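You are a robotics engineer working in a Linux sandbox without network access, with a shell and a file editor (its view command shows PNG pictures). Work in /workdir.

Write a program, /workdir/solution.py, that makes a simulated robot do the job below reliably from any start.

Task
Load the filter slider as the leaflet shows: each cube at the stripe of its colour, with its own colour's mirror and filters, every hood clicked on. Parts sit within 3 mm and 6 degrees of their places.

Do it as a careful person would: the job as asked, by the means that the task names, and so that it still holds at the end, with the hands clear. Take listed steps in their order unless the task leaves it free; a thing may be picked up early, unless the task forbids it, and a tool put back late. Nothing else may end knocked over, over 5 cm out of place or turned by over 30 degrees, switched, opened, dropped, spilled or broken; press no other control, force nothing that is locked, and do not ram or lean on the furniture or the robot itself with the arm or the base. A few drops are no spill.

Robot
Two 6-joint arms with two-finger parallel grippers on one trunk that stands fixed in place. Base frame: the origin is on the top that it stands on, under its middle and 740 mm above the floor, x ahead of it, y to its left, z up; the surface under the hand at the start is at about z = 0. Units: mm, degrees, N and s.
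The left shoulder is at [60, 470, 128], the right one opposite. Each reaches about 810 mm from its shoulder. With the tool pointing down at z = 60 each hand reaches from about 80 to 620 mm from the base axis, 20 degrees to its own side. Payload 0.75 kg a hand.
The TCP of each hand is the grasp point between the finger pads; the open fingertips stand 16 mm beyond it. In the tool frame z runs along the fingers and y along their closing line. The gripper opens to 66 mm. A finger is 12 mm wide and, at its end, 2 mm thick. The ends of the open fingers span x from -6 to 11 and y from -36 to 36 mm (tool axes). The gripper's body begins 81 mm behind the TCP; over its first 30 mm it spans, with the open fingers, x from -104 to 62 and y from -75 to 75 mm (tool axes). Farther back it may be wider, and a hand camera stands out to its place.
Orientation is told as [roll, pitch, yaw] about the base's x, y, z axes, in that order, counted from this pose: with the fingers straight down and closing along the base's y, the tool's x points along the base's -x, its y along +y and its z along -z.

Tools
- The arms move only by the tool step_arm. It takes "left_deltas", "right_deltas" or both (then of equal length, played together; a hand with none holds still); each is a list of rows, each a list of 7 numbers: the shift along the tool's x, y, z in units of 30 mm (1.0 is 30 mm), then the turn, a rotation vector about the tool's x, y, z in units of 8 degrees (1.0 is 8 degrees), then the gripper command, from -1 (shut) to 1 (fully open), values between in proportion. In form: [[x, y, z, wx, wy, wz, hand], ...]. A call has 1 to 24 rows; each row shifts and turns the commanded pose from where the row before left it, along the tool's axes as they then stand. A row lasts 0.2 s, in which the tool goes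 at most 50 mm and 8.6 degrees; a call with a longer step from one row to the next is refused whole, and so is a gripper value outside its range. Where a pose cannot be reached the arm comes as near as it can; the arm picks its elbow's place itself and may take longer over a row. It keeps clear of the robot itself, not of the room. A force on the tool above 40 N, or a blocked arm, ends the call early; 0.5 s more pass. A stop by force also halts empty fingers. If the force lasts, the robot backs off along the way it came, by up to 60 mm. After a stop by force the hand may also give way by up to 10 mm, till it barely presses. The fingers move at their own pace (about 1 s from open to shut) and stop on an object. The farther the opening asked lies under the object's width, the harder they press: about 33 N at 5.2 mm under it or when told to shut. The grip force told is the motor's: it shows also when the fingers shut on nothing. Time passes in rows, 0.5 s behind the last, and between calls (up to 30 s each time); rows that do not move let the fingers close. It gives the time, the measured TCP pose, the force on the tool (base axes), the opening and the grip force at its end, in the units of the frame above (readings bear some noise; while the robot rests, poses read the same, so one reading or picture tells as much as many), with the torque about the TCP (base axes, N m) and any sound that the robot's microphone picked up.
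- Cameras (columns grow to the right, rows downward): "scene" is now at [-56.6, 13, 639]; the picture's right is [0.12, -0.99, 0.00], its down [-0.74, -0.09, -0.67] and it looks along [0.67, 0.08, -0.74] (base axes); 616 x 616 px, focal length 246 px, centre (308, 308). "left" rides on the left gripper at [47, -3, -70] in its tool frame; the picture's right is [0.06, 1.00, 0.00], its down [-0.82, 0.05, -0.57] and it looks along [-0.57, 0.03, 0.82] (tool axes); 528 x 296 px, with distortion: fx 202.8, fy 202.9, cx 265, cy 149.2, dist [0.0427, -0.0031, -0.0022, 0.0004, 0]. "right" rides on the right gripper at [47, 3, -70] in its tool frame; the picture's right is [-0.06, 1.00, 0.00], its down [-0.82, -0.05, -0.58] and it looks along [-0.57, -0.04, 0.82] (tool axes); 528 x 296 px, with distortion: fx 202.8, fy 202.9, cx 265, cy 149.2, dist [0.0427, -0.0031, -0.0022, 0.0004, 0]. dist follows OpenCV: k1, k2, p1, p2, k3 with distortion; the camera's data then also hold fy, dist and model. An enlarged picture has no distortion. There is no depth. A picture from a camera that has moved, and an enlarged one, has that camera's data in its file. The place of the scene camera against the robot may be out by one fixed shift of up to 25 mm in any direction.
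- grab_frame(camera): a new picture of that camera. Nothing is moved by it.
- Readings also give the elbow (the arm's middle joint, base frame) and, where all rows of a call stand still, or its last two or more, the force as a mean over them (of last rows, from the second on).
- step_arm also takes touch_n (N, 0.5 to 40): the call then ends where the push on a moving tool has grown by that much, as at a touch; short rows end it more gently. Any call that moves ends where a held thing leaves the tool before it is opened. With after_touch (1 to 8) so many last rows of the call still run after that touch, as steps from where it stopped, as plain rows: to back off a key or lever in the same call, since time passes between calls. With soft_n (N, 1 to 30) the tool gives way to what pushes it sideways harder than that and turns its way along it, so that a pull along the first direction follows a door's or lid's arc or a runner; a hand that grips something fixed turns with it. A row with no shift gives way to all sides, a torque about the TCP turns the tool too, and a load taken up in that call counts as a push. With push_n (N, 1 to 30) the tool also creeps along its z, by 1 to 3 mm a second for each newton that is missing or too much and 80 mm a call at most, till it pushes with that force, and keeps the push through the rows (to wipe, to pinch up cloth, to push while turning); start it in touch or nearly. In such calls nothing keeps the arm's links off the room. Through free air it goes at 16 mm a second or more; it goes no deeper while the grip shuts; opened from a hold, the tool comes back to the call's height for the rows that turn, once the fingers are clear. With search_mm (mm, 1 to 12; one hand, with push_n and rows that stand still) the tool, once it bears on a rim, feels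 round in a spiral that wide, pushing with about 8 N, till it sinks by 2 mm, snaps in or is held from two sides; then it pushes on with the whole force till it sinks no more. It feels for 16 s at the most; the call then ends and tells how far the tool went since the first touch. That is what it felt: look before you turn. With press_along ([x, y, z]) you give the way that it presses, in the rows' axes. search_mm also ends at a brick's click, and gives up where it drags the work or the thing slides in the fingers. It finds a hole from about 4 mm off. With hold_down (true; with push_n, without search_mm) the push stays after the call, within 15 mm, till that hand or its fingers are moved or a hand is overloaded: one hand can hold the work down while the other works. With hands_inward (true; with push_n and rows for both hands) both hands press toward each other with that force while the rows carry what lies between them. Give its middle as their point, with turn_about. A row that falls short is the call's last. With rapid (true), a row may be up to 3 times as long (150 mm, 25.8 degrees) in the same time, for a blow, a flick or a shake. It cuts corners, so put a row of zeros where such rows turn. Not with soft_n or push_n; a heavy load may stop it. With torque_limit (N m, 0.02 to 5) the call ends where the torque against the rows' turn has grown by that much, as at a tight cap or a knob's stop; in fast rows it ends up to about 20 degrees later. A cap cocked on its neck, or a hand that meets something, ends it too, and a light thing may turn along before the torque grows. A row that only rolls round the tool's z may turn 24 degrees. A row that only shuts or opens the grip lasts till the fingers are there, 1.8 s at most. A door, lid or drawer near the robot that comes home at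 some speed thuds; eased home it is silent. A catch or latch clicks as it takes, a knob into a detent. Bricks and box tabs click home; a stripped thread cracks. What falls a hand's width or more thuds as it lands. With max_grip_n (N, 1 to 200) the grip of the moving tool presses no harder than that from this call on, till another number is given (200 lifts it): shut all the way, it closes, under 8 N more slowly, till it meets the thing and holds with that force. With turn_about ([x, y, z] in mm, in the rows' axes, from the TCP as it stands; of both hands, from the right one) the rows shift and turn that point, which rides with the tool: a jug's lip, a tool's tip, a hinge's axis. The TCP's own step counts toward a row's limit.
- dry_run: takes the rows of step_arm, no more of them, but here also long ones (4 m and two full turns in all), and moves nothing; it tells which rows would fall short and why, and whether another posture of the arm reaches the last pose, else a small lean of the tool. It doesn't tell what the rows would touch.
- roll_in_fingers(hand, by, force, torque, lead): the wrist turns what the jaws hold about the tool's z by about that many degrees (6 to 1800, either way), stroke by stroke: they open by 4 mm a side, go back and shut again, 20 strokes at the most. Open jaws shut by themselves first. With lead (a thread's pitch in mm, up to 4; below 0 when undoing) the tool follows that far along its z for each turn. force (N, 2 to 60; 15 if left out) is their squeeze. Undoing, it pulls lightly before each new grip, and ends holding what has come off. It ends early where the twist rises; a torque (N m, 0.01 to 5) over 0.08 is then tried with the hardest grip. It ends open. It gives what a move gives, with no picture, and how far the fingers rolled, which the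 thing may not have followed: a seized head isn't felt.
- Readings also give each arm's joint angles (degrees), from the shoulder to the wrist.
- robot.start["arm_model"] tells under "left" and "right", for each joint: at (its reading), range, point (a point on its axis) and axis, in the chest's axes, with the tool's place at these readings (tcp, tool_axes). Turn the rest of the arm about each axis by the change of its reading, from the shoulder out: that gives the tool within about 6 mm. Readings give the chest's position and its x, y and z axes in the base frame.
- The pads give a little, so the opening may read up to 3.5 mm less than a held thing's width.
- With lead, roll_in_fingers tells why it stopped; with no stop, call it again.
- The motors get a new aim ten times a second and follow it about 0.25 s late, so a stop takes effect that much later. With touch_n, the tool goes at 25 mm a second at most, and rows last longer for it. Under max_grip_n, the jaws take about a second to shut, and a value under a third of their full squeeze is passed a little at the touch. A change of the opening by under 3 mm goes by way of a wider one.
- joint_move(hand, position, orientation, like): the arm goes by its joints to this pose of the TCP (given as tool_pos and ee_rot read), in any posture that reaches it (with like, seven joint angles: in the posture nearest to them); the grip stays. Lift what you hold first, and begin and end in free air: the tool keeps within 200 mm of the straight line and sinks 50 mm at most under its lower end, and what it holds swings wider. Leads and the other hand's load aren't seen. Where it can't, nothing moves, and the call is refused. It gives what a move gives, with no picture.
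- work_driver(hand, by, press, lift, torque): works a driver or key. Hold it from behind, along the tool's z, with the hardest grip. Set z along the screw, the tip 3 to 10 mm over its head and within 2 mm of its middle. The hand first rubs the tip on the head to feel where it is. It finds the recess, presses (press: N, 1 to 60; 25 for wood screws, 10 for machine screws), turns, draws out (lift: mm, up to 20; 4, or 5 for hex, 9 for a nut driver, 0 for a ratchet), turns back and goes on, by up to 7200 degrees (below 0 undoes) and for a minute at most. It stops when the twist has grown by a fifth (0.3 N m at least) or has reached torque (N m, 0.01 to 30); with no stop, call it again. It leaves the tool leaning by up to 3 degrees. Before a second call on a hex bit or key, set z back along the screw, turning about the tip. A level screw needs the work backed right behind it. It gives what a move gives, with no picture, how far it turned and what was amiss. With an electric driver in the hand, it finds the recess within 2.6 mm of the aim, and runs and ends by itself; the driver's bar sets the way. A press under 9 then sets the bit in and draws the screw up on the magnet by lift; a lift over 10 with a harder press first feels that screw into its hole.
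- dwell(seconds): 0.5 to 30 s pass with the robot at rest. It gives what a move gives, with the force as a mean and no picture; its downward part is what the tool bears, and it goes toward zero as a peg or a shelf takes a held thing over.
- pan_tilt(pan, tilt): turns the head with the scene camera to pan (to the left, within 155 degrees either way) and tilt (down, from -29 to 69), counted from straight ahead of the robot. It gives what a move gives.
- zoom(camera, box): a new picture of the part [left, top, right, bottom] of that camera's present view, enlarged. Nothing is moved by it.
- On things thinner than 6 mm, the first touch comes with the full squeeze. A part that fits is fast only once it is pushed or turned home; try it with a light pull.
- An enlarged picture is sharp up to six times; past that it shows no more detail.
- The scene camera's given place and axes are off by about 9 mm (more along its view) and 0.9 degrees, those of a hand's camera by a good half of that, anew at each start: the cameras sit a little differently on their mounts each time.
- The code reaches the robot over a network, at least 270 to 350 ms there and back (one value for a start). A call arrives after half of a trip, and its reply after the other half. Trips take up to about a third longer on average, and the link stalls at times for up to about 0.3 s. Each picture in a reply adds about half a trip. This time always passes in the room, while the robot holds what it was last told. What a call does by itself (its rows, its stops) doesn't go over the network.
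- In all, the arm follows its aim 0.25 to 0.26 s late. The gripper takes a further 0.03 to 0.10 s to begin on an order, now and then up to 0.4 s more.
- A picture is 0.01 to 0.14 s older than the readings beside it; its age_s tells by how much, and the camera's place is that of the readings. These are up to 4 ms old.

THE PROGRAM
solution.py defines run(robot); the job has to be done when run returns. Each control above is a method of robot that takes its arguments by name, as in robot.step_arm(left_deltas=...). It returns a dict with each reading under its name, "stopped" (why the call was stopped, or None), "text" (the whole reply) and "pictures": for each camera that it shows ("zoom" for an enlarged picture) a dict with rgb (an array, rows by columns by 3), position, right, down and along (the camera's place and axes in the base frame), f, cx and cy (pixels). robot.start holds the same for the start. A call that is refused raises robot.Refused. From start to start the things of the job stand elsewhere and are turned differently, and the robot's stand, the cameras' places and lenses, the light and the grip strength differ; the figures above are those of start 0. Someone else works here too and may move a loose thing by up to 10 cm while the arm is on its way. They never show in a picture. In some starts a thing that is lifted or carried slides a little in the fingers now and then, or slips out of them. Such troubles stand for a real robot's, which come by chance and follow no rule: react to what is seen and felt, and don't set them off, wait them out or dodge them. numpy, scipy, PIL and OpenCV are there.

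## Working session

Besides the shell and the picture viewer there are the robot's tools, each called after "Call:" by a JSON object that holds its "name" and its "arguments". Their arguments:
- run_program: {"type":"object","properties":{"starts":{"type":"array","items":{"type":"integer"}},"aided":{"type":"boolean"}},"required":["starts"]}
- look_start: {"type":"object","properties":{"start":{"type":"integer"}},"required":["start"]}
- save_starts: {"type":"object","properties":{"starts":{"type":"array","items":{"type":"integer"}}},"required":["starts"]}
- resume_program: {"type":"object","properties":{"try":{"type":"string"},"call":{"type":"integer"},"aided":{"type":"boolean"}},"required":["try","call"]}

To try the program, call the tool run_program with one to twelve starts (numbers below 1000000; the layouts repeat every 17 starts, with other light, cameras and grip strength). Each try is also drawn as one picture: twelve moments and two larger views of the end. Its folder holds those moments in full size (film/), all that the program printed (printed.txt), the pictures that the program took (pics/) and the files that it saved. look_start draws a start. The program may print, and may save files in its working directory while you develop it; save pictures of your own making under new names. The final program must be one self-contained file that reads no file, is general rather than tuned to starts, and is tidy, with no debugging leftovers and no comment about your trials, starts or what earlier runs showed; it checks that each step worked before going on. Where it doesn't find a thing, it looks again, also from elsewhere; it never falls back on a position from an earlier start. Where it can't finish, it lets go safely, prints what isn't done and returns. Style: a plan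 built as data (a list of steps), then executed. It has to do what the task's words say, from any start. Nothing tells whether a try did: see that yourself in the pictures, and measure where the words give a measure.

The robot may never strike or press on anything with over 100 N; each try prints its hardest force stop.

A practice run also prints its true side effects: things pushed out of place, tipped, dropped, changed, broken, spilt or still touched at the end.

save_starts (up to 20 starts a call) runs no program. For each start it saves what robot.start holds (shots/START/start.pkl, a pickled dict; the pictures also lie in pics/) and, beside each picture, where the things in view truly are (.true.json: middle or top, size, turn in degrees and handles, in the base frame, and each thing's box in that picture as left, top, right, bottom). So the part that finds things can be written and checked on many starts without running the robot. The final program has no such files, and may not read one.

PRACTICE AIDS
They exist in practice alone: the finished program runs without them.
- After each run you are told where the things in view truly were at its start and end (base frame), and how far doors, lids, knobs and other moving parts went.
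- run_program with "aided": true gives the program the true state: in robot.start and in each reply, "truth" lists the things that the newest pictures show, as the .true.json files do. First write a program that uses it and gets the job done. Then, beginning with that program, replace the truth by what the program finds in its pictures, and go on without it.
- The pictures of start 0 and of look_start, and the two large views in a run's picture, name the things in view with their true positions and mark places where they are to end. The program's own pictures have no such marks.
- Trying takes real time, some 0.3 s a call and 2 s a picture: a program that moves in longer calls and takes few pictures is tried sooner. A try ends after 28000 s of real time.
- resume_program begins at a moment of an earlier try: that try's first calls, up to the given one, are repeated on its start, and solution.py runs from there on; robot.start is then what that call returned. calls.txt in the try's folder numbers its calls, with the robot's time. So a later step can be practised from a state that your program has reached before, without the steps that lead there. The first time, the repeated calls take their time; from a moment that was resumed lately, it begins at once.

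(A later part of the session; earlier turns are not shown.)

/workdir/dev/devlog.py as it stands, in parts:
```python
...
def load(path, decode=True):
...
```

View /workdir/tmp/a.png

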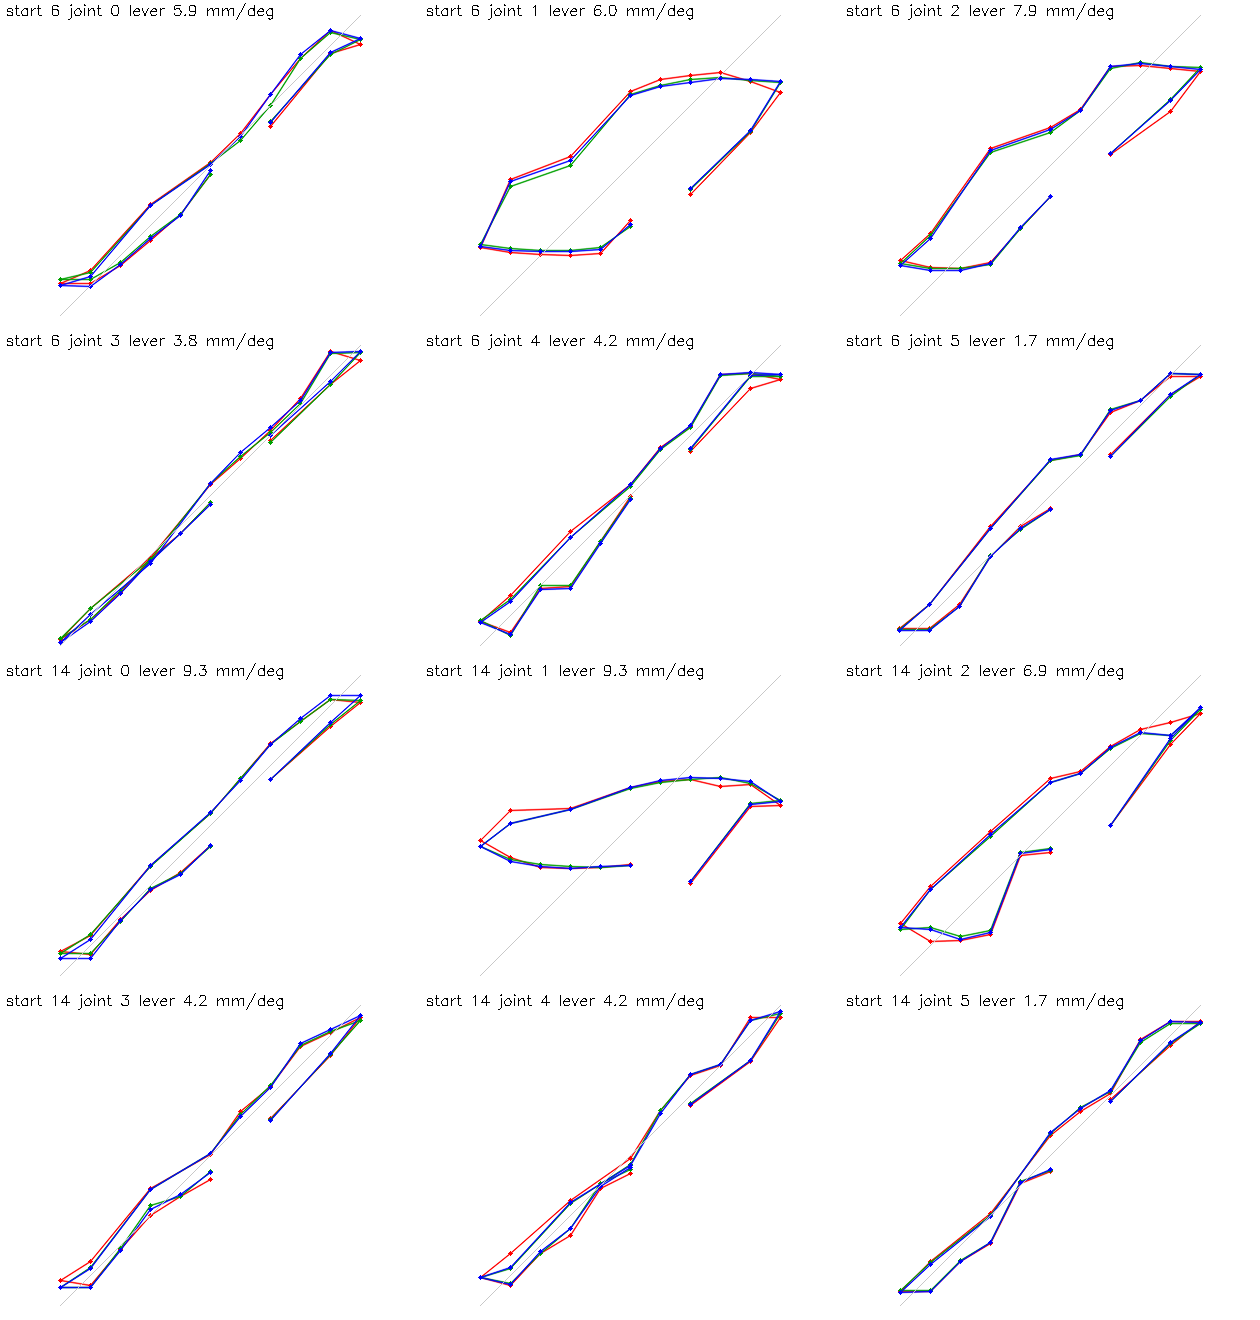

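```bash
cd /workdir; ls -la . src dev tmp runs
```

```text
.:
total 44
drwxr-xr-x  9 agent agent 4096 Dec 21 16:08 .
drwxr-xr-x 22 root  root  4096 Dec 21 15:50 ..
drwxr-xr-x  3 agent agent 4096 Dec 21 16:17 dev
drwxr-xr-x  2 agent agent 4096 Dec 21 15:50 pics
drwxr-xr-x 11 agent agent 4096 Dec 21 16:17 runs
drwxr-xr-x 19 agent agent 4096 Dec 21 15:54 shots
-rw-r--r--  1 agent agent 1006 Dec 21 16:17 solution.py
drwxr-xr-x  2 agent agent 4096 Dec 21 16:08 src
drwxr-xr-x  3 agent agent 4096 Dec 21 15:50 start0
drwxr-xr-x  2 agent agent 4096 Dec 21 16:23 tmp

dev:
total 28
drwxr-xr-x 3 agent agent 4096 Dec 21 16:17 .
drwxr-xr-x 9 agent agent 4096 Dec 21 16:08 ..
drwxr-xr-x 2 agent agent 4096 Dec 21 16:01 __pycache__
-rw-r--r-- 1 agent agent 1894 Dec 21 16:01 devlog.py
-rw-r--r-- 1 agent agent 1235 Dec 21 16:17 kin.py
-rw-r--r-- 1 agent agent 5057 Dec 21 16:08 pm.py

runs:
total 44
drwxr-xr-x 11 agent agent 4096 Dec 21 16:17 .
drwxr-xr-x  9 agent agent 4096 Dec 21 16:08 ..
drwxr-xr-x  4 agent agent 4096 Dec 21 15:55 002_start6
drwxr-xr-x  4 agent agent 4096 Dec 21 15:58 003_start6
drwxr-xr-x  4 agent agent 4096 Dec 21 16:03 004_start6
drwxr-xr-x  4 agent agent 4096 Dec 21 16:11 005_start1
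drwxr-xr-x  4 agent agent 4096 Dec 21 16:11 005_start10
drwxr-xr-x  4 agent agent 4096 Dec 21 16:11 005_start2
drwxr-xr-x  4 agent agent 4096 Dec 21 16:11 005_start4
drwxr-xr-x  4 agent agent 4096 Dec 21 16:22 006_start14
drwxr-xr-x  4 agent agent 4096 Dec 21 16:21 006_start6

src:
total 24
drwxr-xr-x 2 agent agent  4096 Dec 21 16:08 .
drwxr-xr-x 9 agent agent  4096 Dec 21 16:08 ..
-rw-r--r-- 1 agent agent  1908 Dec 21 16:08 a_base.py
-rw-r--r-- 1 agent agent 12118 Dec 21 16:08 c_fit.py

tmp:
total 10592
drwxr-xr-x 2 agent agent    4096 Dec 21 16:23 .
drwxr-xr-x 9 agent agent    4096 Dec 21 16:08 ..
-rw-r--r-- 1 agent agent  184925 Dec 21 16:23 a.png
-rw-r--r-- 1 agent agent 3181999 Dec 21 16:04 b.png
-rw-r--r-- 1 agent agent    2287 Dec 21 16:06 bp.py
-rw-r--r-- 1 agent agent 2434746 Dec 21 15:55 c.png
-rw-r--r-- 1 agent agent     632 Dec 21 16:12 f.pkl
-rw-r--r-- 1 agent agent    2864 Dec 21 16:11 fing.py
-rw-r--r-- 1 agent agent    2153 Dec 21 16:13 fing2.py
-rw-r--r-- 1 agent agent   44740 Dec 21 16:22 fr.pkl
-rw-r--r-- 1 agent agent    1339 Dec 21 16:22 fr.py
-rw-r--r-- 1 agent agent    1603 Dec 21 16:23 fr2.py
-rw-r--r-- 1 agent agent 1728204 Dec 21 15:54 grid0.png
-rw-r--r-- 1 agent agent 1733554 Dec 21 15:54 grid1.png
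-rw-r--r-- 1 agent agent 1436891 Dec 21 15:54 grid2.png
-rw-r--r-- 1 agent agent    1499 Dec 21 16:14 kin.py
-rw-r--r-- 1 agent agent    1862 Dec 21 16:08 meas.py
-rw-r--r-- 1 agent agent    1670 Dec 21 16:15 meas2.py
-rw-r--r-- 1 agent agent   44557 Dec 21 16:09 views.pkl
```

```bash
cd /workdir; cat src/a_base.py src/c_fit.py
```

```text
"""Loads the filter slider as its leaflet shows: cubes, mirrors, narrow filters, wide filters, hoods.

The arms are soft and their readings are degrees off, so every grip and every insertion is steered by
the hand camera: edge models of the held part and of its seat are fitted to the same picture.
Lengths are in mm; a pose is a 4 x 4 matrix; a twist is (shift, rotation vector in radians).
"""
import itertools
from collections import namedtuple

import cv2
import numpy as np
from scipy.spatial import ConvexHull
from scipy.spatial.transform import Rotation

DEG = np.pi / 180


class Trouble(Exception):
    """A step did not work out; the text says what was seen or felt."""


# ---------------------------------------------------------------- poses

def pose(pos=(0, 0, 0), rot=None):
    out = np.eye(4)
    out[:3, 3] = pos
    if rot is not None:
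        out[:3, :3] = rot
    return out


def shift(x=0.0, y=0.0, z=0.0):
    return pose((x, y, z))


def turn(axis, degrees):
    return pose(rot=Rotation.from_euler(axis, degrees, degrees=True).as_matrix())


def flat(x, y, yaw, z=0.0):
    return shift(x, y, z) @ turn('z', yaw)


def inv(t):
    return pose(-t[:3, :3].T @ t[:3, 3], t[:3, :3].T)


def exp(twist):
    return pose(twist[:3], Rotation.from_rotvec(twist[3:]).as_matrix())


def log(t):
    return np.r_[t[:3, 3], Rotation.from_matrix(t[:3, :3]).as_rotvec()]


def apply(t, points):
    return np.asarray(points, float) @ t[:3, :3].T + t[:3, 3]


def yaw_of(t):
    return np.arctan2(t[1, 0], t[0, 0]) / DEG


def lean_of(t):
    return np.arccos(np.clip(t[2, 2], -1, 1)) / DEG


def wrap(degrees, period=360.0):
    return (degrees + period / 2) % period - period / 2


def norm(v):
    return float(np.linalg.norm(v))


def spread(x, y, z, rx, ry, rz):
    """Standard deviations of a twist, given in mm and degrees."""
    return np.array([x, y, z, rx * DEG, ry * DEG, rz * DEG])
# ---------------------------------------------------------------- fitting shapes to pictures

class Picture:
    """An undistorted picture; `eye` is the camera's pose in the frame in which bodies are fitted."""

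    def __init__(self, data, eye=None):
        self.rgb = data['rgb']
        self.f = float(data['f'])
        self.centre = np.array([data['cx'], data['cy']], float) - 0.5
        self.told = pose(data['position'], Rotation.from_matrix(
            np.column_stack([data['right'], data['down'], data['along']])).as_matrix())
        self.eye = np.eye(4) if eye is None else eye
        self.size = np.array(self.rgb.shape[1::-1])
        self._blurred = {}

    def blurred(self, sigma):
        if sigma not in self._blurred:
            self._blurred[sigma] = cv2.GaussianBlur(self.rgb.astype(np.float32), (0, 0), sigma)
        return self._blurred[sigma]

    def project(self, local):
        return self.centre + self.f * local[..., :2] / np.maximum(local[..., 2:], 1.0)

    def pixels(self, points):
        return self.project(apply(inv(self.eye), points))

    def inside(self, uv, margin=0.0):
        return ((uv >= margin) & (uv <= self.size - 1 - margin)).all(-1)

    def on_plane(self, uv, frame, z):
        """Where the rays through pixels meet the level z of `frame`, in that frame."""
        eye = inv(frame) @ self.eye
        uv = np.atleast_2d(uv)
        rays = np.c_[(uv - self.centre) / self.f, np.ones(len(uv))] @ eye[:3, :3].T
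        return eye[:3, 3] + rays * ((z - eye[2, 3]) / np.minimum(rays[:, 2], -1e-6))[:, None]


class Body:
    """A shape whose pose relative to its parent is sought near `guess`, within `sigma`."""

    def __init__(self, shape, guess, sigma=None, parent=None, matched=True, margin=0.8):
        self.shape, self.guess, self.sigma, self.parent = shape, guess, sigma, parent
        self.matched = matched and shape is not None
        self.margin = margin
        self.local = guess.copy()
        self.seen = self.found = 0.0

    @property
    def pose(self):
        return self.local if self.parent is None else self.parent.pose @ self.local

    @property
    def share(self):
        """The part of its visible edges that the picture confirms."""
        return self.found / max(self.seen, 1.0)

    def chain(self):
        return [self] + (self.parent.chain() if self.parent else [])


def hidden(points, eye, bodies, owner=None):
    """Which points are covered, seen from `eye`, by the solids of the bodies."""
    out = np.zeros(len(points), bool)
    for body in bodies:
        if body.shape is None:
            continue
        back = inv(body.pose)
        start, ends = apply(back, eye), apply(back, points)
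        grown = -0.12 if body is owner else body.margin
        for planes in body.shape.solids:
            at_eye = planes[:, :3] @ start + planes[:, 3] - grown
            slope = ends @ planes[:, :3].T + planes[:, 3] - grown - at_eye
            cross = -at_eye / np.where(np.abs(slope) < 1e-9, 1e-9, slope)
            enter = np.where(slope < 0, cross, 0.0).max(1)
            leave = np.where(slope >= 0, cross, 1.0).min(1)
            out |= np.maximum(enter, 0.0) < np.minimum(leave, 1.0)
    return out


def edge_samples(picture, body, bodies, where=None):
    """The visible edge points of a body: index, place in the camera, pixel, normal and dark side."""
    shape = body.shape
    where = body.pose if where is None else where
    to_camera = inv(picture.eye) @ where
    local = apply(to_camera, shape.points)
    uv = picture.project(local)
    index = np.flatnonzero((local[:, 2] > 20) & picture.inside(uv, 3))
    kept, body.local = body.local, (where if body.parent is None else inv(body.parent.pose) @ where)
    index = index[~hidden(apply(where, shape.points[index]), picture.eye[:3, 3], bodies, body)]
    body.local = kept
    local, uv = local[index], uv[index]
    along = picture.project(local + shape.tangents[index] @ to_camera[:3, :3].T) - uv
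    length = np.linalg.norm(along, axis=1)
    normal = along[:, ::-1] * (1, -1) / np.maximum(length, 1e-6)[:, None]
    inward = picture.project(local + shape.darker[index] @ to_camera[:3, :3].T) - uv
    side = np.sign((inward * normal).sum(1)) * shape.darker[index].any(1)
    keep = length * local[:, 2] / picture.f > 0.12
    return index[keep], local[keep], uv[keep], normal[keep], side[keep]


def edge_strength(slope, level, side):
    """Contrast of colour slopes; where a side is given, only a fall in brightness toward it counts."""
    plain = np.sqrt((slope ** 2).mean(-1))
    signed = np.maximum(-slope.mean(-1) * side, 0.0)
    return np.where(side == 0, plain, signed) / (level + 25.0)


def seek_edges(picture, uv, normal, side, reach):
    """Offset along each normal to the likeliest edge within `reach` pixels, and trust in it."""
    step = 1.0 if reach <= 10 else 2.0 if reach <= 22 else 4.0
    half = int(np.ceil(max(reach, 2.5) / step))
    offsets = np.arange(-half - 2, half + 3) * step
    image = picture.blurred(0.7 * step)
    line = uv[:, None] + offsets[:, None] * normal[:, None]
    across = normal[:, None, ::-1] * (1, -1)
    profile = sum(cv2.remap(image, (line + k * step * across).astype(np.float32), None, cv2.INTER_LINEAR,
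                            borderMode=cv2.BORDER_REPLICATE) for k in (-1.5, 0.0, 1.5)) / 3
    level = profile.mean((1, 2))[:, None]
    strength = edge_strength((profile[:, 2:] - profile[:, :-2]) / 2, level, side[:, None])
    left, mid, right = strength[:, :-2], strength[:, 1:-1], strength[:, 2:]
    peak = (mid >= left) & (mid > right) & (mid > 0.012)
    trust = mid / (mid + 0.035)
    score = peak * trust * np.exp(-0.5 * (offsets[2:-2] / (0.6 * half * step)) ** 2)
    rows, best = np.arange(len(uv)), score.argmax(1)
    left, mid, right = left[rows, best], mid[rows, best], right[rows, best]
    fine = 0.5 * (left - right) / np.minimum(left - 2 * mid + right, -1e-9)
    return offsets[2:-2][best] + step * np.clip(fine, -0.5, 0.5), trust[rows, best] * peak[rows, best]


def match(pictures, bodies, free, reach):
    """Edge residuals in pixels, their derivatives by the free bodies' twists, weights and scales."""
    blocks = []
    for body in bodies:
        body.seen = body.found = 0.0
        for picture in pictures if body.matched else ():
            index, local, uv, normal, side = edge_samples(picture, body, bodies)
            if not len(index):
                continue
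            per_mm = picture.f / np.median(local[:, 2])
            offset, trust = seek_edges(picture, uv, normal, side, reach * per_mm)
            pull = np.c_[normal, -(normal * local[:, :2]).sum(1) / local[:, 2]] * (picture.f / local[:, 2:])
            jacobian = np.zeros((len(index), 6 * len(free)))
            for link in body.chain():
                if link in free:
                    frame = inv(picture.eye) @ link.pose
                    force = pull @ frame[:3, :3]
                    k = 6 * free.index(link)
                    jacobian[:, k:k + 6] = np.c_[force, np.cross(apply(inv(frame), local), force)]
            weight = body.shape.weights[index]
            body.seen += weight.sum()
            body.found += weight[(trust > 0.25) & (np.abs(offset) < max(1.1, 0.25 * per_mm))].sum()
            blocks.append((offset, jacobian, trust * weight, np.full(len(index), max(0.6, 0.3 * reach * per_mm))))
    return [np.concatenate(column) for column in zip(*blocks)] if blocks else None


def fit(pictures, bodies, reaches=(3.0, 2.0, 1.2, 0.7, 0.5, 0.4)):
    """Moves the bodies onto the pictures' edges, looking for them within shrinking reaches (mm)."""
    free = [body for body in bodies if body.sigma is not None]
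    prior = np.concatenate([body.sigma for body in free]) ** -2.0
    for reach in reaches:
        found = match(pictures, bodies, free, reach)
        if found is None:
            return
        offset, jacobian, weight, scale = found
        drift = np.concatenate([log(inv(body.guess) @ body.local) for body in free])
        step = np.zeros(len(prior))
        for softness in (2.0, 1.4, 1.0, 1.0):
            robust = weight / (1 + ((offset - jacobian @ step) / (softness * scale)) ** 2) ** 2 / (2 * scale) ** 2
            normal = jacobian.T @ (jacobian * robust[:, None]) + np.diag(prior)
            step = np.linalg.solve(normal, jacobian.T @ (robust * offset) - prior * drift)
        for k, body in enumerate(free):
            body.local = body.local @ exp(step[6 * k:6 * k + 6])
    match(pictures, bodies, [], reaches[-1])


def response_maps(picture, tolerance):
    """For 16 directions, how clear an edge lies within `tolerance` pixels: signed maps, then plain ones."""
    scale = min(1.0, 1.5 / tolerance)
    image = cv2.resize(picture.blurred(0.7), None, fx=scale, fy=scale, interpolation=cv2.INTER_AREA)
    dx, dy = (cv2.Sobel(image, cv2.CV_32F, *order) / 8 for order in ((1, 0), (0, 1)))
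    level = cv2.blur(image.mean(2), (5, 5))
    whole = np.sqrt((dx ** 2 + dy ** 2).mean(2)) / (level + 25.0) + 1e-6
    maps = []
    for side, k in itertools.product((1, 0), range(16)):
        strength = edge_strength(dx * np.cos(k * np.pi / 8) + dy * np.sin(k * np.pi / 8), level, np.array(side))
        value = (strength / (strength + 0.05) * (strength / whole) ** 6).astype(np.float32)
        maps.append(0.7 * cv2.dilate(value, np.ones((3, 3), np.uint8)) + 0.3 * value)
    return np.array(maps), scale


def sweep(picture, body, bodies, radius, yaws, step, count=4):
    """The best few poses of a body among those shifted and turned in its own plane."""
    start = body.pose
    per_mm = picture.f / max(apply(inv(picture.eye), start[:3, 3])[2], 30.0)
    maps, scale = response_maps(picture, max(0.6 * step * per_mm, 1.0))
    ticks = np.arange(-int(radius / step), int(radius / step) + 1) * step
    grid = np.array([(x, y, 0.0) for x in ticks for y in ticks if np.hypot(x, y) <= radius + step / 2])
    moves = grid @ (inv(picture.eye) @ start)[:3, :3].T
    rated = []
    for yaw in yaws:
        index, local, uv, normal, side = edge_samples(picture, body, bodies, start @ turn('z', yaw))
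        if len(index) < 12:
            continue
        some = slice(None, None, max(1, len(index) // 130))
        facing = normal[some] * np.where(side[some] == 0, 1, side[some])[:, None]
        layer = np.rint(np.arctan2(facing[:, 1], facing[:, 0]) * 8 / np.pi).astype(int) % 16 + 16 * (side[some] == 0)
        at = np.rint((picture.project(local[some] + moves[:, None]) + 0.5) * scale - 0.5).astype(int)
        within = ((at >= 0) & (at < maps.shape[:0:-1])).all(-1)
        at *= within[..., None]
        weight = body.shape.weights[index[some]]
        score = (maps[layer, at[..., 1], at[..., 0]] * within) @ weight / weight.sum()
        rated += [(score[k], grid[k], yaw) for k in np.argsort(-score)[:12]]
    best = []
    for _, offset, yaw in sorted(rated, key=lambda item: -item[0]):
        if len(best) < count and all(norm(offset - o) > 2.2 * step or abs(wrap(yaw - y)) > 15 for o, y in best):
            best.append((offset, yaw))
    return [flat(offset[0], offset[1], yaw) for offset, yaw in best]


def locate(pictures, body, bodies, radius, yaws, step=2.0, count=4):
    """Searches for a body round its guess and leaves all bodies at the best fit."""
    before, guess, best = [other.local for other in bodies], body.guess, None
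    origin = body.local
    for move in sweep(pictures[0], body, bodies, radius, yaws, step, count):
        for other, local in zip(bodies, before):
            other.local = local
        body.guess = body.local = origin @ move
        fit(pictures, bodies, (1.5 * step, step, 0.6 * step, 0.9, 0.6, 0.4))
        merit = sum(other.found - 0.3 * other.seen for other in bodies if body in other.chain())
        if best is None or merit > best[0]:
            best = (merit, body.guess, [(other.local, other.seen, other.found) for other in bodies])
    body.guess = guess if best is None else best[1]
    for other, state in zip(bodies, best[2] if best else [(local, 0.0, 0.0) for local in before]):
        other.local, other.seen, other.found = state
```

```bash
cd /workdir; cat dev/pm.py dev/kin.py dev/devlog.py; cat tmp/fing.py
```

```text
"""parametric shapes for measuring"""
import sys; sys.path.insert(0,'/workdir/dev')
exec(open('/workdir/src/a_base.py').read())
class Shape:
    def __init__(self, step): self.step=step; self.rows=[]; self.solids=[]; self.names=[]
    def line(self,a,b,darker=(0,0,0),weight=1.0,n=None,name=''):
        a,b=np.array(a,float),np.array(b,float); L=norm(b-a)
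        n=COUNTS.setdefault((id_[0],len(self.names)),max(1,int((L-1.5)/self.step)))
        self.names.append(name)
        for s in (np.arange(n)+0.5)/n:
            s=(0.75+s*(L-1.5))/L
            self.rows.append(np.r_[a+s*(b-a),(b-a)/L,darker,weight,len(self.names)-1])
    def ring(self,poly,z,dark=False,weight=1.0,name=''):
        P=np.c_[poly,np.full(len(poly),z)]; c=P.mean(0)
        for k,(a,b) in enumerate(zip(P,np.roll(P,-1,0))):
            t=(b-a)/norm(b-a); d=c-a-t*((c-a)@t)
            self.line(a,b,d/norm(d)*dark,weight,name=name+str(k))
    def posts(self,poly,z0,z1,weight=1.0,name=''):
        for k,p in enumerate(poly): self.line((*p,z0),(*p,z1),weight=weight,name=name+str(k))
    def solid(self,poly,z0,z1):
        P=np.r_[np.c_[poly,np.full(len(poly),z0)],np.c_[poly,np.full(len(poly),z1)]]
        self.solids.append(np.unique(ConvexHull(P).equations.round(6),axis=0))
    def done(self):
        r=np.array(self.rows) if self.rows else np.zeros((0,11)); self.points,self.tangents,self.darker,self.weights,self.edge=r[:,:3],r[:,3:6],r[:,6:9],r[:,9],r[:,10].astype(int); return self
COUNTS={}; id_=[None]
exec(open('/workdir/src/c_fit.py').read())
def rect(w,h,x=0,y=0,yaw=0): return apply(flat(x,y,yaw),[(-w/2,-h/2,0),(w/2,-h/2,0),(w/2,h/2,0),(-w/2,h/2,0)])[:,:2]
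def keyed(w,c,x=0,y=0): h=w/2; return np.array([(-h,-h),(h-c,-h),(h,c-h),(h,h),(-h,h)])+(x,y)
def cube(p):
    id_[0]='cube'; s=Shape(1.5)
    body,top=keyed(56,p['c']),keyed(p['tw'],p['tc'])
    s.solid(body,p['zb'],p['zs']); s.solid(top,p['zs'],36)
    s.ring(body,p['zs'],name='body'); s.ring(top,36,name='top'); s.posts(body,p['zb']+1,p['zs'],name='post'); s.ring(body,p['zb'],weight=.3,name='foot')
    s.ring(top,p['zs'],weight=.3,name='step')
    s.ring(rect(p['wl'],p['wt'],0,p['wy']),36,True,name='wide'); s.ring(rect(p['nt'],p['nl'],p['nx'],0),36,True,name='narrow'); s.ring(rect(p['ml'],p['mt'],p['mx'],-p['mx'],-45),36,True,name='mirror')
    return s.done()
def hood(p):
    id_[0]='hood'; s=Shape(1.5); b=rect(56,56)
    s.solid(b,0,p['h']); a=np.arange(16)*np.pi/8; k=np.c_[np.cos(a),np.sin(a)]
    s.solid(k*p['r'],p['h'],37); s.ring(b,p['h'],name='top'); s.ring(b,0,True,name='foot'); s.posts(b,0,p['h'],name='post'); s.ring(k*p['r'],p['kz'],weight=.5,name='knob')
    return s.done()
def slider(p):
    id_[0]='slider'; s=Shape(2.5); b=rect(p['L'],84); H=p['H']
    s.solid(b,0,H); s.ring(b,H,name='out'); s.posts(b,0,H,name='post'); s.ring(b,0,weight=.3,name='foot')
    for i in (-1,0,1):
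        s.ring(keyed(p['pw'],p['pc'],i*p['pitch'],p['py']),H,True,name='pocket')
        s.ring(rect(p['sl'],p['sw'],i*p['pitch'],p['sy']),H+p['sz'],name='stripe')
    return s.done()
def optic(p,w,t,key):
    id_[0]=key; s=Shape(1.0); b=rect(w,t); tab=rect(p['tw'],p['tt'+key]); h=p['h']
    s.solid(b,0,h); s.solid(tab,h,44); s.ring(b,h,name='sh'); s.ring(tab,44,name='tab'); s.posts(b,14,h,name='post'); s.posts(tab,h,44,name='tpost')
    return s.done()
def draw(pic,bodies,scale=2):
    im=cv2.resize(pic.rgb,None,fx=scale,fy=scale,interpolation=cv2.INTER_CUBIC)
    for b in bodies:
        if not b.matched: continue
        i,l,uv,n,side=edge_samples(pic,b,bodies)
        if not len(i): continue
        off,tr=seek_edges(pic,uv,n,side,3)
        for p,o,t in zip(uv,off,tr):
            cv2.circle(im,tuple(np.rint(((p+.5)*scale-.5)*16).astype(int)),14,(255,255,0) if t>.25 and abs(o)<1.1 else (255,0,255),-1,cv2.LINE_AA,4)
    return im
def bundle(make,p,keys,views,iters=6):
    """views: list of (pic, bodies, body). joint fit of the shape's numbers and poses"""
    for it in range(iters):
        sh=make(p); D=[(make(dict(p,**{k:p[k]+.01})).points-sh.points)/.01 for k in keys]
        N=np.eye(len(keys))*.05; g=np.zeros(len(keys)); res=[]
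        for pic,bodies,b in views:
            b.shape=sh; fit([pic],bodies,(1.0,.6,.5))
            i,l,uv,n,side=edge_samples(pic,b,bodies); per=pic.f/np.median(l[:,2])
            off,tr=seek_edges(pic,uv,n,side,(1.5 if it<iters/2 else .7)*per)
            pull=np.c_[n,-(n*l[:,:2]).sum(1)/l[:,2]]*(pic.f/l[:,2:]); F=pull@(inv(pic.eye)@b.pose)[:3,:3]
            Jp=np.c_[F,np.cross(sh.points[i],F)]; Js=np.column_stack([(F*d[i]).sum(1) for d in D])
            w=tr*sh.weights[i]/(1+(off/(2.5 if it<iters/2 else .8))**2)**2
            A=Jp.T@(Jp*w[:,None])+1e-6*np.eye(6); B=Jp.T@(Js*w[:,None])
            N+=Js.T@(Js*w[:,None])-B.T@np.linalg.solve(A,B); g+=Js.T@(w*off)-B.T@np.linalg.solve(A,Jp.T@(w*off)); res+=list(off[tr>.25])
        d=np.linalg.solve(N,g)
        for k,x in zip(keys,d): p[k]+=x
    print({k:'%.2f+-%.2f'%(p[k],s) for k,s in zip(keys,np.sqrt(np.diag(np.linalg.inv(N)))*.5)}, 'mad px',np.median(np.abs(res)))
SH={'left':np.array([60,470,128.]),'right':np.array([60,-470,128.])}
def tool(rd,h): return pose(rd[h+'_tool_pos'],Rotation.from_euler('xyz',rd[h+'_ee_rot'],degrees=True).as_matrix()@np.diag([-1,1,-1.]))
def fk(h,q): return pose(SH[h])@turn('z',q[0])@turn('y',q[1])@shift(60,0,300)@turn('y',q[2])@shift(z=300)@turn('z',q[3])@turn('y',q[4])@turn('z',q[5])@shift(z=199.7)
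def ik(h,T):
    w=T[:3,3]-199.7*T[:3,2]-SH[h]; r=np.hypot(w[0],w[1]); d=np.hypot(r,w[2]); U=np.hypot(60,300); off=np.arctan2(60,300)
    c=(d*d-U*U-300**2)/(2*U*300)
    if abs(c)>1: return None
    b=np.arccos(c); q1=np.arctan2(r,w[2])-np.arctan2(300*np.sin(b),U+300*np.cos(b))-off
    q=np.array([np.arctan2(w[1],w[0]),q1,b+off])/DEG
    R=(turn('z',q[0])@turn('y',q[1]+q[2]))[:3,:3].T@T[:3,:3]
    return np.r_[q,np.array([np.arctan2(R[1,2],R[0,2]),np.arccos(R[2,2]),np.arctan2(R[2,1],-R[2,0])])/DEG]
def down(x,y,z,yaw=0,pitch=0): return shift(x,y,z)@turn('z',yaw)@turn('y',pitch)@turn('y',180)
def jm(robot,h,T):
    return robot.joint_move(hand=h,position=T[:3,3].tolist(),orientation=Rotation.from_matrix(T[:3,:3]@np.diag([-1,1,-1.])).as_euler('xyz',degrees=True).tolist())
def row(A,B,g=1):
    e=log(inv(A)@B); return list(e[:3]/30)+list(e[3:]/DEG/8)+[g]
"""Development only: records every call and reply of a try."""
import pickle, cv2, numpy as np
class Recorder:
    def __init__(self, robot, path='log.pkl'):
        self._r = robot; self._f = open(path, 'wb'); self.Refused = robot.Refused; self.start = robot.start
        self._dump('start', {}, robot.start)
    def _dump(self, name, kw, rep):
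        if isinstance(rep, dict):
            rep = dict(rep)
            rep['pictures'] = {c: dict(p, rgb=cv2.imencode('.png', p['rgb'])[1]) for c, p in rep.get('pictures', {}).items()}
        pickle.dump((name, kw, rep), self._f); self._f.flush()
    def note(self, tag, data):
        self._dump('note', {'tag': tag, 'data': data}, None)
    def __getattr__(self, name):
        fn = getattr(self._r, name)
        def call(**kw):
            try:
                rep = fn(**kw)
            except self.Refused as e:
                self._dump(name, kw, 'REFUSED ' + str(e)); raise
            self._dump(name, kw, rep); return rep
        return call
def load(path, decode=True):
    out = []
    with open(path, 'rb') as f:
        while True:
            try: name, kw, rep = pickle.load(f)
            except (EOFError, pickle.UnpicklingError): break
            if decode and isinstance(rep, dict):
                for p in rep['pictures'].values(): p['rgb'] = cv2.imdecode(p['rgb'], -1)
            out.append((name, kw, rep))
    return out
def sheet(ims, cols, path, scale=1.0):
    h = max(i.shape[0] for i in ims); w = max(i.shape[1] for i in ims)
    rows = (len(ims) + cols - 1) // cols
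    g = np.zeros((rows * h, cols * w, 3), np.uint8)
    for k, i in enumerate(ims):
        g[k // cols * h:k // cols * h + i.shape[0], k % cols * w:k % cols * w + i.shape[1]] = i
    if scale != 1: g = cv2.resize(g, None, fx=scale, fy=scale, interpolation=cv2.INTER_AREA if scale < 1 else cv2.INTER_CUBIC)
    cv2.imwrite(path, g[..., ::-1])
exec(open('/workdir/dev/pm.py').read()); import devlog,glob
from scipy.optimize import least_squares
np.set_printoptions(precision=2,suppress=True,linewidth=200)
def tool(rd,h): return pose(rd[h+'_tool_pos'],Rotation.from_euler('xyz',rd[h+'_ee_rot'],degrees=True).as_matrix()@np.diag([-1,1,-1.]))
def get(path):
    L=devlog.load(path); out={'left':[],'right':[]}
    for n,k,r in L:
        if n=='dwell': rd=r
        if n=='zoom':
            h=k['camera']; p=Picture(r['pictures']['zoom']); p.eye=inv(tool(rd,h))@p.told; out[h].append((p,rd[h+'_finger_gap']))
    return out
D={s:get(f'runs/005_start{s}/log.pkl') for s in (1,2,4,10)}
for s in D:
    for h in D[s]: e=D[s][h][0][0].eye; print(s,h,e[:3,3],Rotation.from_matrix(e[:3,:3]).as_euler('xyz',degrees=True))
V=D[10]['right']
obs={'A':[(1,-1,970,129),(1,1,1454,99),(3,-1,1063,568),(3,1,1356,549),(5,-1,1146,1006),(5,1,1270,998)],
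'A2':[(1,1,1465,98),(3,1,1367,548),(5,1,1281,997),(5,-1,1136,1007),(3,-1,1054,568)],
'B':[(1,-1,986,191),(1,1,1443,164),(3,-1,1074,630),(3,1,1351,613),(5,-1,1153,1069),(5,1,1270,1062)],
'C':[(1,-1,932,239),(1,1,1505,207),(3,-1,1036,677),(3,1,1395,656),(5,-1,1129,1117),(5,1,1298,1105)],
'D':[(0,1,665,235),(0,-1,152,262),(2,1,578,684),(2,-1,245,701),(5,-1,1000,1207),(5,1,1438,1185)],
'E':[(0,1,755,227),(0,-1,100,258),(2,1,625,677),(2,-1,212,700),(5,-1,945,1200),(5,1,1490,1173)],
'F':[(4,1,715,1114),(4,-1,135,1137),(6,1,600,1558),(6,-1,225,1576)],
'G':[(4,1,772,1215),(4,-1,84,1235),(6,1,671,1660),(6,-1,169,1673)],
'H':[(2,1,693,775),(2,-1,150,785),(4,1,573,1222),(4,-1,257,1228),(0,-1,34,345)],
}
names=list(obs)
def res(x):
    r=[x[:3]/3,x[3:6]/(.4*DEG)]
    for j,n in enumerate(names):
        for i,sg,u,v in obs[n]:
            p,g=V[i]; P=x[6+3*j:9+3*j]+(0,g/2,0); P=P*(1,sg,1)
            r.append((p.project(apply(inv(p.eye@exp(x[:6])),P))+.5-np.array([u-792*(i%2),v-444*(i//2)])/1.5)/(1 if n<'D' else 4))
    return np.concatenate(r)
s=least_squares(res,np.zeros(6+3*len(names)),x_scale=np.r_[1,1,1,.01,.01,.01,np.ones(3*len(names))]); print(s.x[:3],s.x[3:6]/DEG,np.abs(s.fun).max())
for j,n in enumerate(names): print(n,s.x[6+3*j:9+3*j])
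def finger(p,gap):
    id_[0]='f'; s=Shape(1.0)
    for sg in (1,-1):
        m=lambda *q:(np.array(q)+(0,gap/2,0))*(1,sg,1)
        A,B=m(p['ax'],p['ay'],p['az']),m(p['bx'],p['ay'],p['bz'])
        s.line(A,B,(0,sg,0))
        s.line(B,B+40*np.array([p['fx'],sg*p['fy'],-1]),(0,sg,0))
        O=m(p['ax'],p['oy'],p['az']); s.line(O,O+22*np.array([p['ox'],sg*p['os'],-1]),(-1,0,0))
    return s.done()
p=dict(ax=s.x[6],ay=s.x[7],az=s.x[8],bx=s.x[12],bz=s.x[14],oy=s.x[10],fx=-.15,fy=.08,ox=.2,os=.55)
import pickle; pickle.dump((p,s.x),open('tmp/f.pkl','wb'))
ims=[]
for i in (1,3,5):
    pic,g=V[i]; pic.eye=pic.eye@exp(s.x[:6]); ims.append(draw(pic,[Body(finger(p,g),np.eye(4))],1.5))
devlog.sheet(ims,2,'tmp/a.png')
```

View /workdir/start0/pics/000_scene.png

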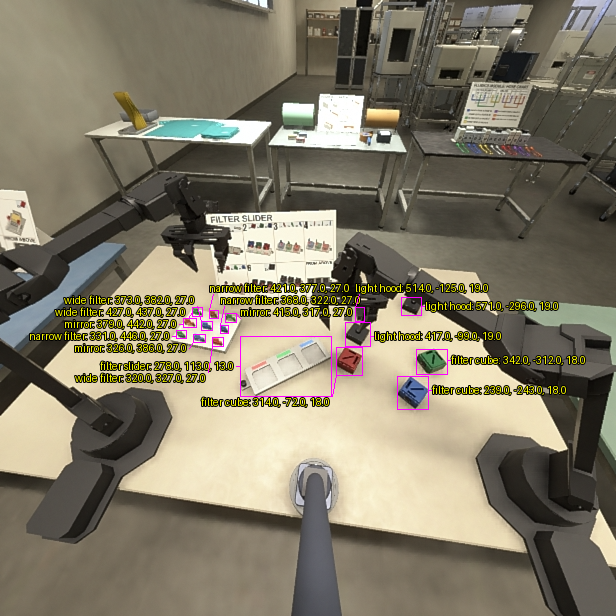

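```bash
cd /workdir; ls runs/004_start6 runs/004_start6/pics | head -80; cat solution.py; python -c "
import json;d=json.load(open('shots/6/pics/000_scene.true.json'));print(json.dumps(d)[:3000])"; ls shots/6 shots/6/pics
```

```text
runs/004_start6:
calls.txt
film
film.png
log.pkl
pics
printed.txt
solution.py

runs/004_start6/pics:
000_left.json
000_left.png
000_right.json
000_right.png
000_scene.json
000_scene.png
003_right.json
003_right.png
004_zoom.json
004_zoom.png
008_right.json
008_right.png
009_zoom.json
009_zoom.png
013_right.json
013_right.png
014_zoom.json
014_zoom.png
018_right.json
018_right.png
019_zoom.json
019_zoom.png
022_right.json
022_right.png
023_zoom.json
023_zoom.png
027_right.json
027_right.png
028_zoom.json
028_zoom.png
032_right.json
032_right.png
033_zoom.json
033_zoom.png
037_right.json
037_right.png
038_zoom.json
038_zoom.png
041_right.json
041_right.png
043_zoom.json
043_zoom.png
046_right.json
046_right.png
047_zoom.json
047_zoom.png
051_right.json
051_right.png
052_zoom.json
052_zoom.png
056_right.json
056_right.png
057_zoom.json
057_zoom.png
063_left.json
063_left.png
064_zoom.json
064_zoom.png
068_left.json
068_left.png
069_zoom.json
069_zoom.png
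072_left.json
072_left.png
073_zoom.json
073_zoom.png
077_left.json
077_left.png
078_zoom.json
078_zoom.png
exec(open('/workdir/dev/pm.py').read()); exec(open('/workdir/dev/kin.py').read())
import devlog
def run(robot):
    robot=devlog.Recorder(robot)
    s=[t for t in robot.start['truth'] if t['name']=='filter slider'][0]
    jm(robot,'right',down(330,-250,150,90))
    robot.pan_tilt(pan=-30,tilt=45)
    robot.zoom(camera='scene',box=[208,158,408,358])
    jm(robot,'right',down(330,-250,150,50))
    robot.zoom(camera='scene',box=[208,158,408,358])
    jm(robot,'right',down(330,-480,200,0))
    yaw=wrap(s['yaw']+90+45,180)-45
    c=np.array(s['centre']); T=down(c[0],c[1],110,yaw)@shift(-20)
    h='left'
    jm(robot,h,shift(z=60)@T); r=jm(robot,h,T); q0=ik(h,T); cmd=T
    for j in range(6):
        for k,a in enumerate([.5,1,1.25,1,.75,.5,.25,0,-.5,-1,-1.25,-1,-.75,-.5,-.25,0]):
            q=q0.copy(); q[j]+=a*(1 if j<3 else 2); new=fk(h,q)
            r=robot.step_arm(left_deltas=[row(cmd,new)]); cmd=new
            robot.note('step',(j,q))
            robot.zoom(camera=h,box=[115,20,415,188])
{"time_s": 0.0, "things": [{"name": "filter slider", "centre": [190.0, 166.0, 13.0], "size": [266.0, 84.0, 26.0], "yaw": -91.0, "tilt": 0, "foot_top_z": [0.0, 26.0], "box": [203, 350, 330, 411]}, {"name": "filter cube", "centre": [253.0, -207.0, 18.0], "size": [56.0, 56.0, 36.0], "yaw": -16.0, "tilt": 0, "foot_top_z": [0.0, 36.0], "box": [427, 366, 463, 405]}, {"name": "mirror", "centre": [206.0, 425.0, 27.0], "size": [34.0, 5.0, 44.0], "yaw": -93.0, "tilt": 0, "foot_top_z": [5.0, 49.0], "box": [151, 342, 169, 353]}, {"name": "narrow filter", "centre": [251.0, 363.0, 27.0], "size": [22.0, 6.0, 44.0], "yaw": -93.0, "tilt": 0, "foot_top_z": [5.0, 49.0], "box": [187, 330, 200, 341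]}, {"name": "wide filter", "centre": [254.0, 423.0, 27.0], "size": [29.0, 6.0, 44.0], "yaw": -93.0, "tilt": 0, "foot_top_z": [5.0, 49.0], "box": [163, 324, 178, 336]}, {"name": "filter cube", "centre": [389.0, -288.0, 18.0], "size": [56.0, 56.0, 36.0], "yaw": -176.0, "tilt": 0, "foot_top_z": [0.0, 36.0], "box": [461, 324, 495, 353]}, {"name": "mirror", "centre": [299.0, 361.0, 27.0], "size": [34.0, 5.0, 44.0], "yaw": -93.0, "tilt": 0, "foot_top_z": [5.0, 49.0], "box": [195, 313, 211, 325]}, {"name": "narrow filter", "centre": [209.0, 485.0, 27.0], "size": [22.0, 6.0, 44.0], "yaw": -93.0, "tilt": 0, "foot_top_z": [5.0, 49.0], "box": [128, 336, 143, 347]}, {"name": "wide filter", "centre": [305.0, 481.0, 27.0], "size": [29.0, 6.0, 44.0], "yaw": -93.0, "tilt": 0, "foot_top_z": [5.0, 49.0], "box": [152, 303, 166, 315]}, {"name": "filter cube", "centre": [201.0, -42.0, 18.0], "size": [56.0, 56.0, 36.0], "yaw": 157.0, "tilt": 0, "foot_top_z": [0.0, 36.0], "box": [348, 373, 384, 414]}, {"name": "mirror", "centre": [257.0, 483.0, 27.0], "size": [34.0, 5.0, 44.0], "yaw": -93.0, "tilt": 0, "foot_top_z": [5.0, 49.0], "box": [140, 319, 156, 330]}, {"name": "narrow filter", "centre": [302.0, 421.0, 27.0], "size": [22.0, 6.0, 44.0], "yaw": -93.0, "tilt": 0, "foot_top_z": [5.0, 49.0], "box": [174, 308, 186, 319]}, {"name": "wide filter", "centre": [203.0, 365.0, 27.0], "size": [29.0, 6.0, 44.0], "yaw": -93.0, "tilt": 0, "foot_top_z": [5.0, 49.0], "box": [176, 347, 192, 359]}, {"name": "light hood", "centre": [338.0, -81.0, 19.0], "size": [56.0, 56.0, 37.0], "yaw": 77.0, "tilt": 0, "foot_top_z": [0.0, 37.0], "box": [371, 326, 403, 358]}, {"name": "light hood", "centre": [432.0, -54.0, 19.0], "size": [56.0, 56.0, 37.0], "yaw": -25.0, "tilt": 0, "foot_top_z": [0.0, 37.0], "box": [363, 294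, 394, 324]}, {"name": "light hood", "centre": [356.0, -173.0, 19.0], "size": [56.0, 56.0, 37.0], "yaw": 48.0, "tilt": 0, "foot_top_z": [0.0, 37.0], "box": [408, 326, 446, 359]}]}
shots/6:
pics
start.pkl

shots/6/pics:
000_left.json
000_left.png
000_left.true.json
000_right.json
000_right.png
000_right.true.json
000_scene.json
000_scene.png
000_scene.true.json
```

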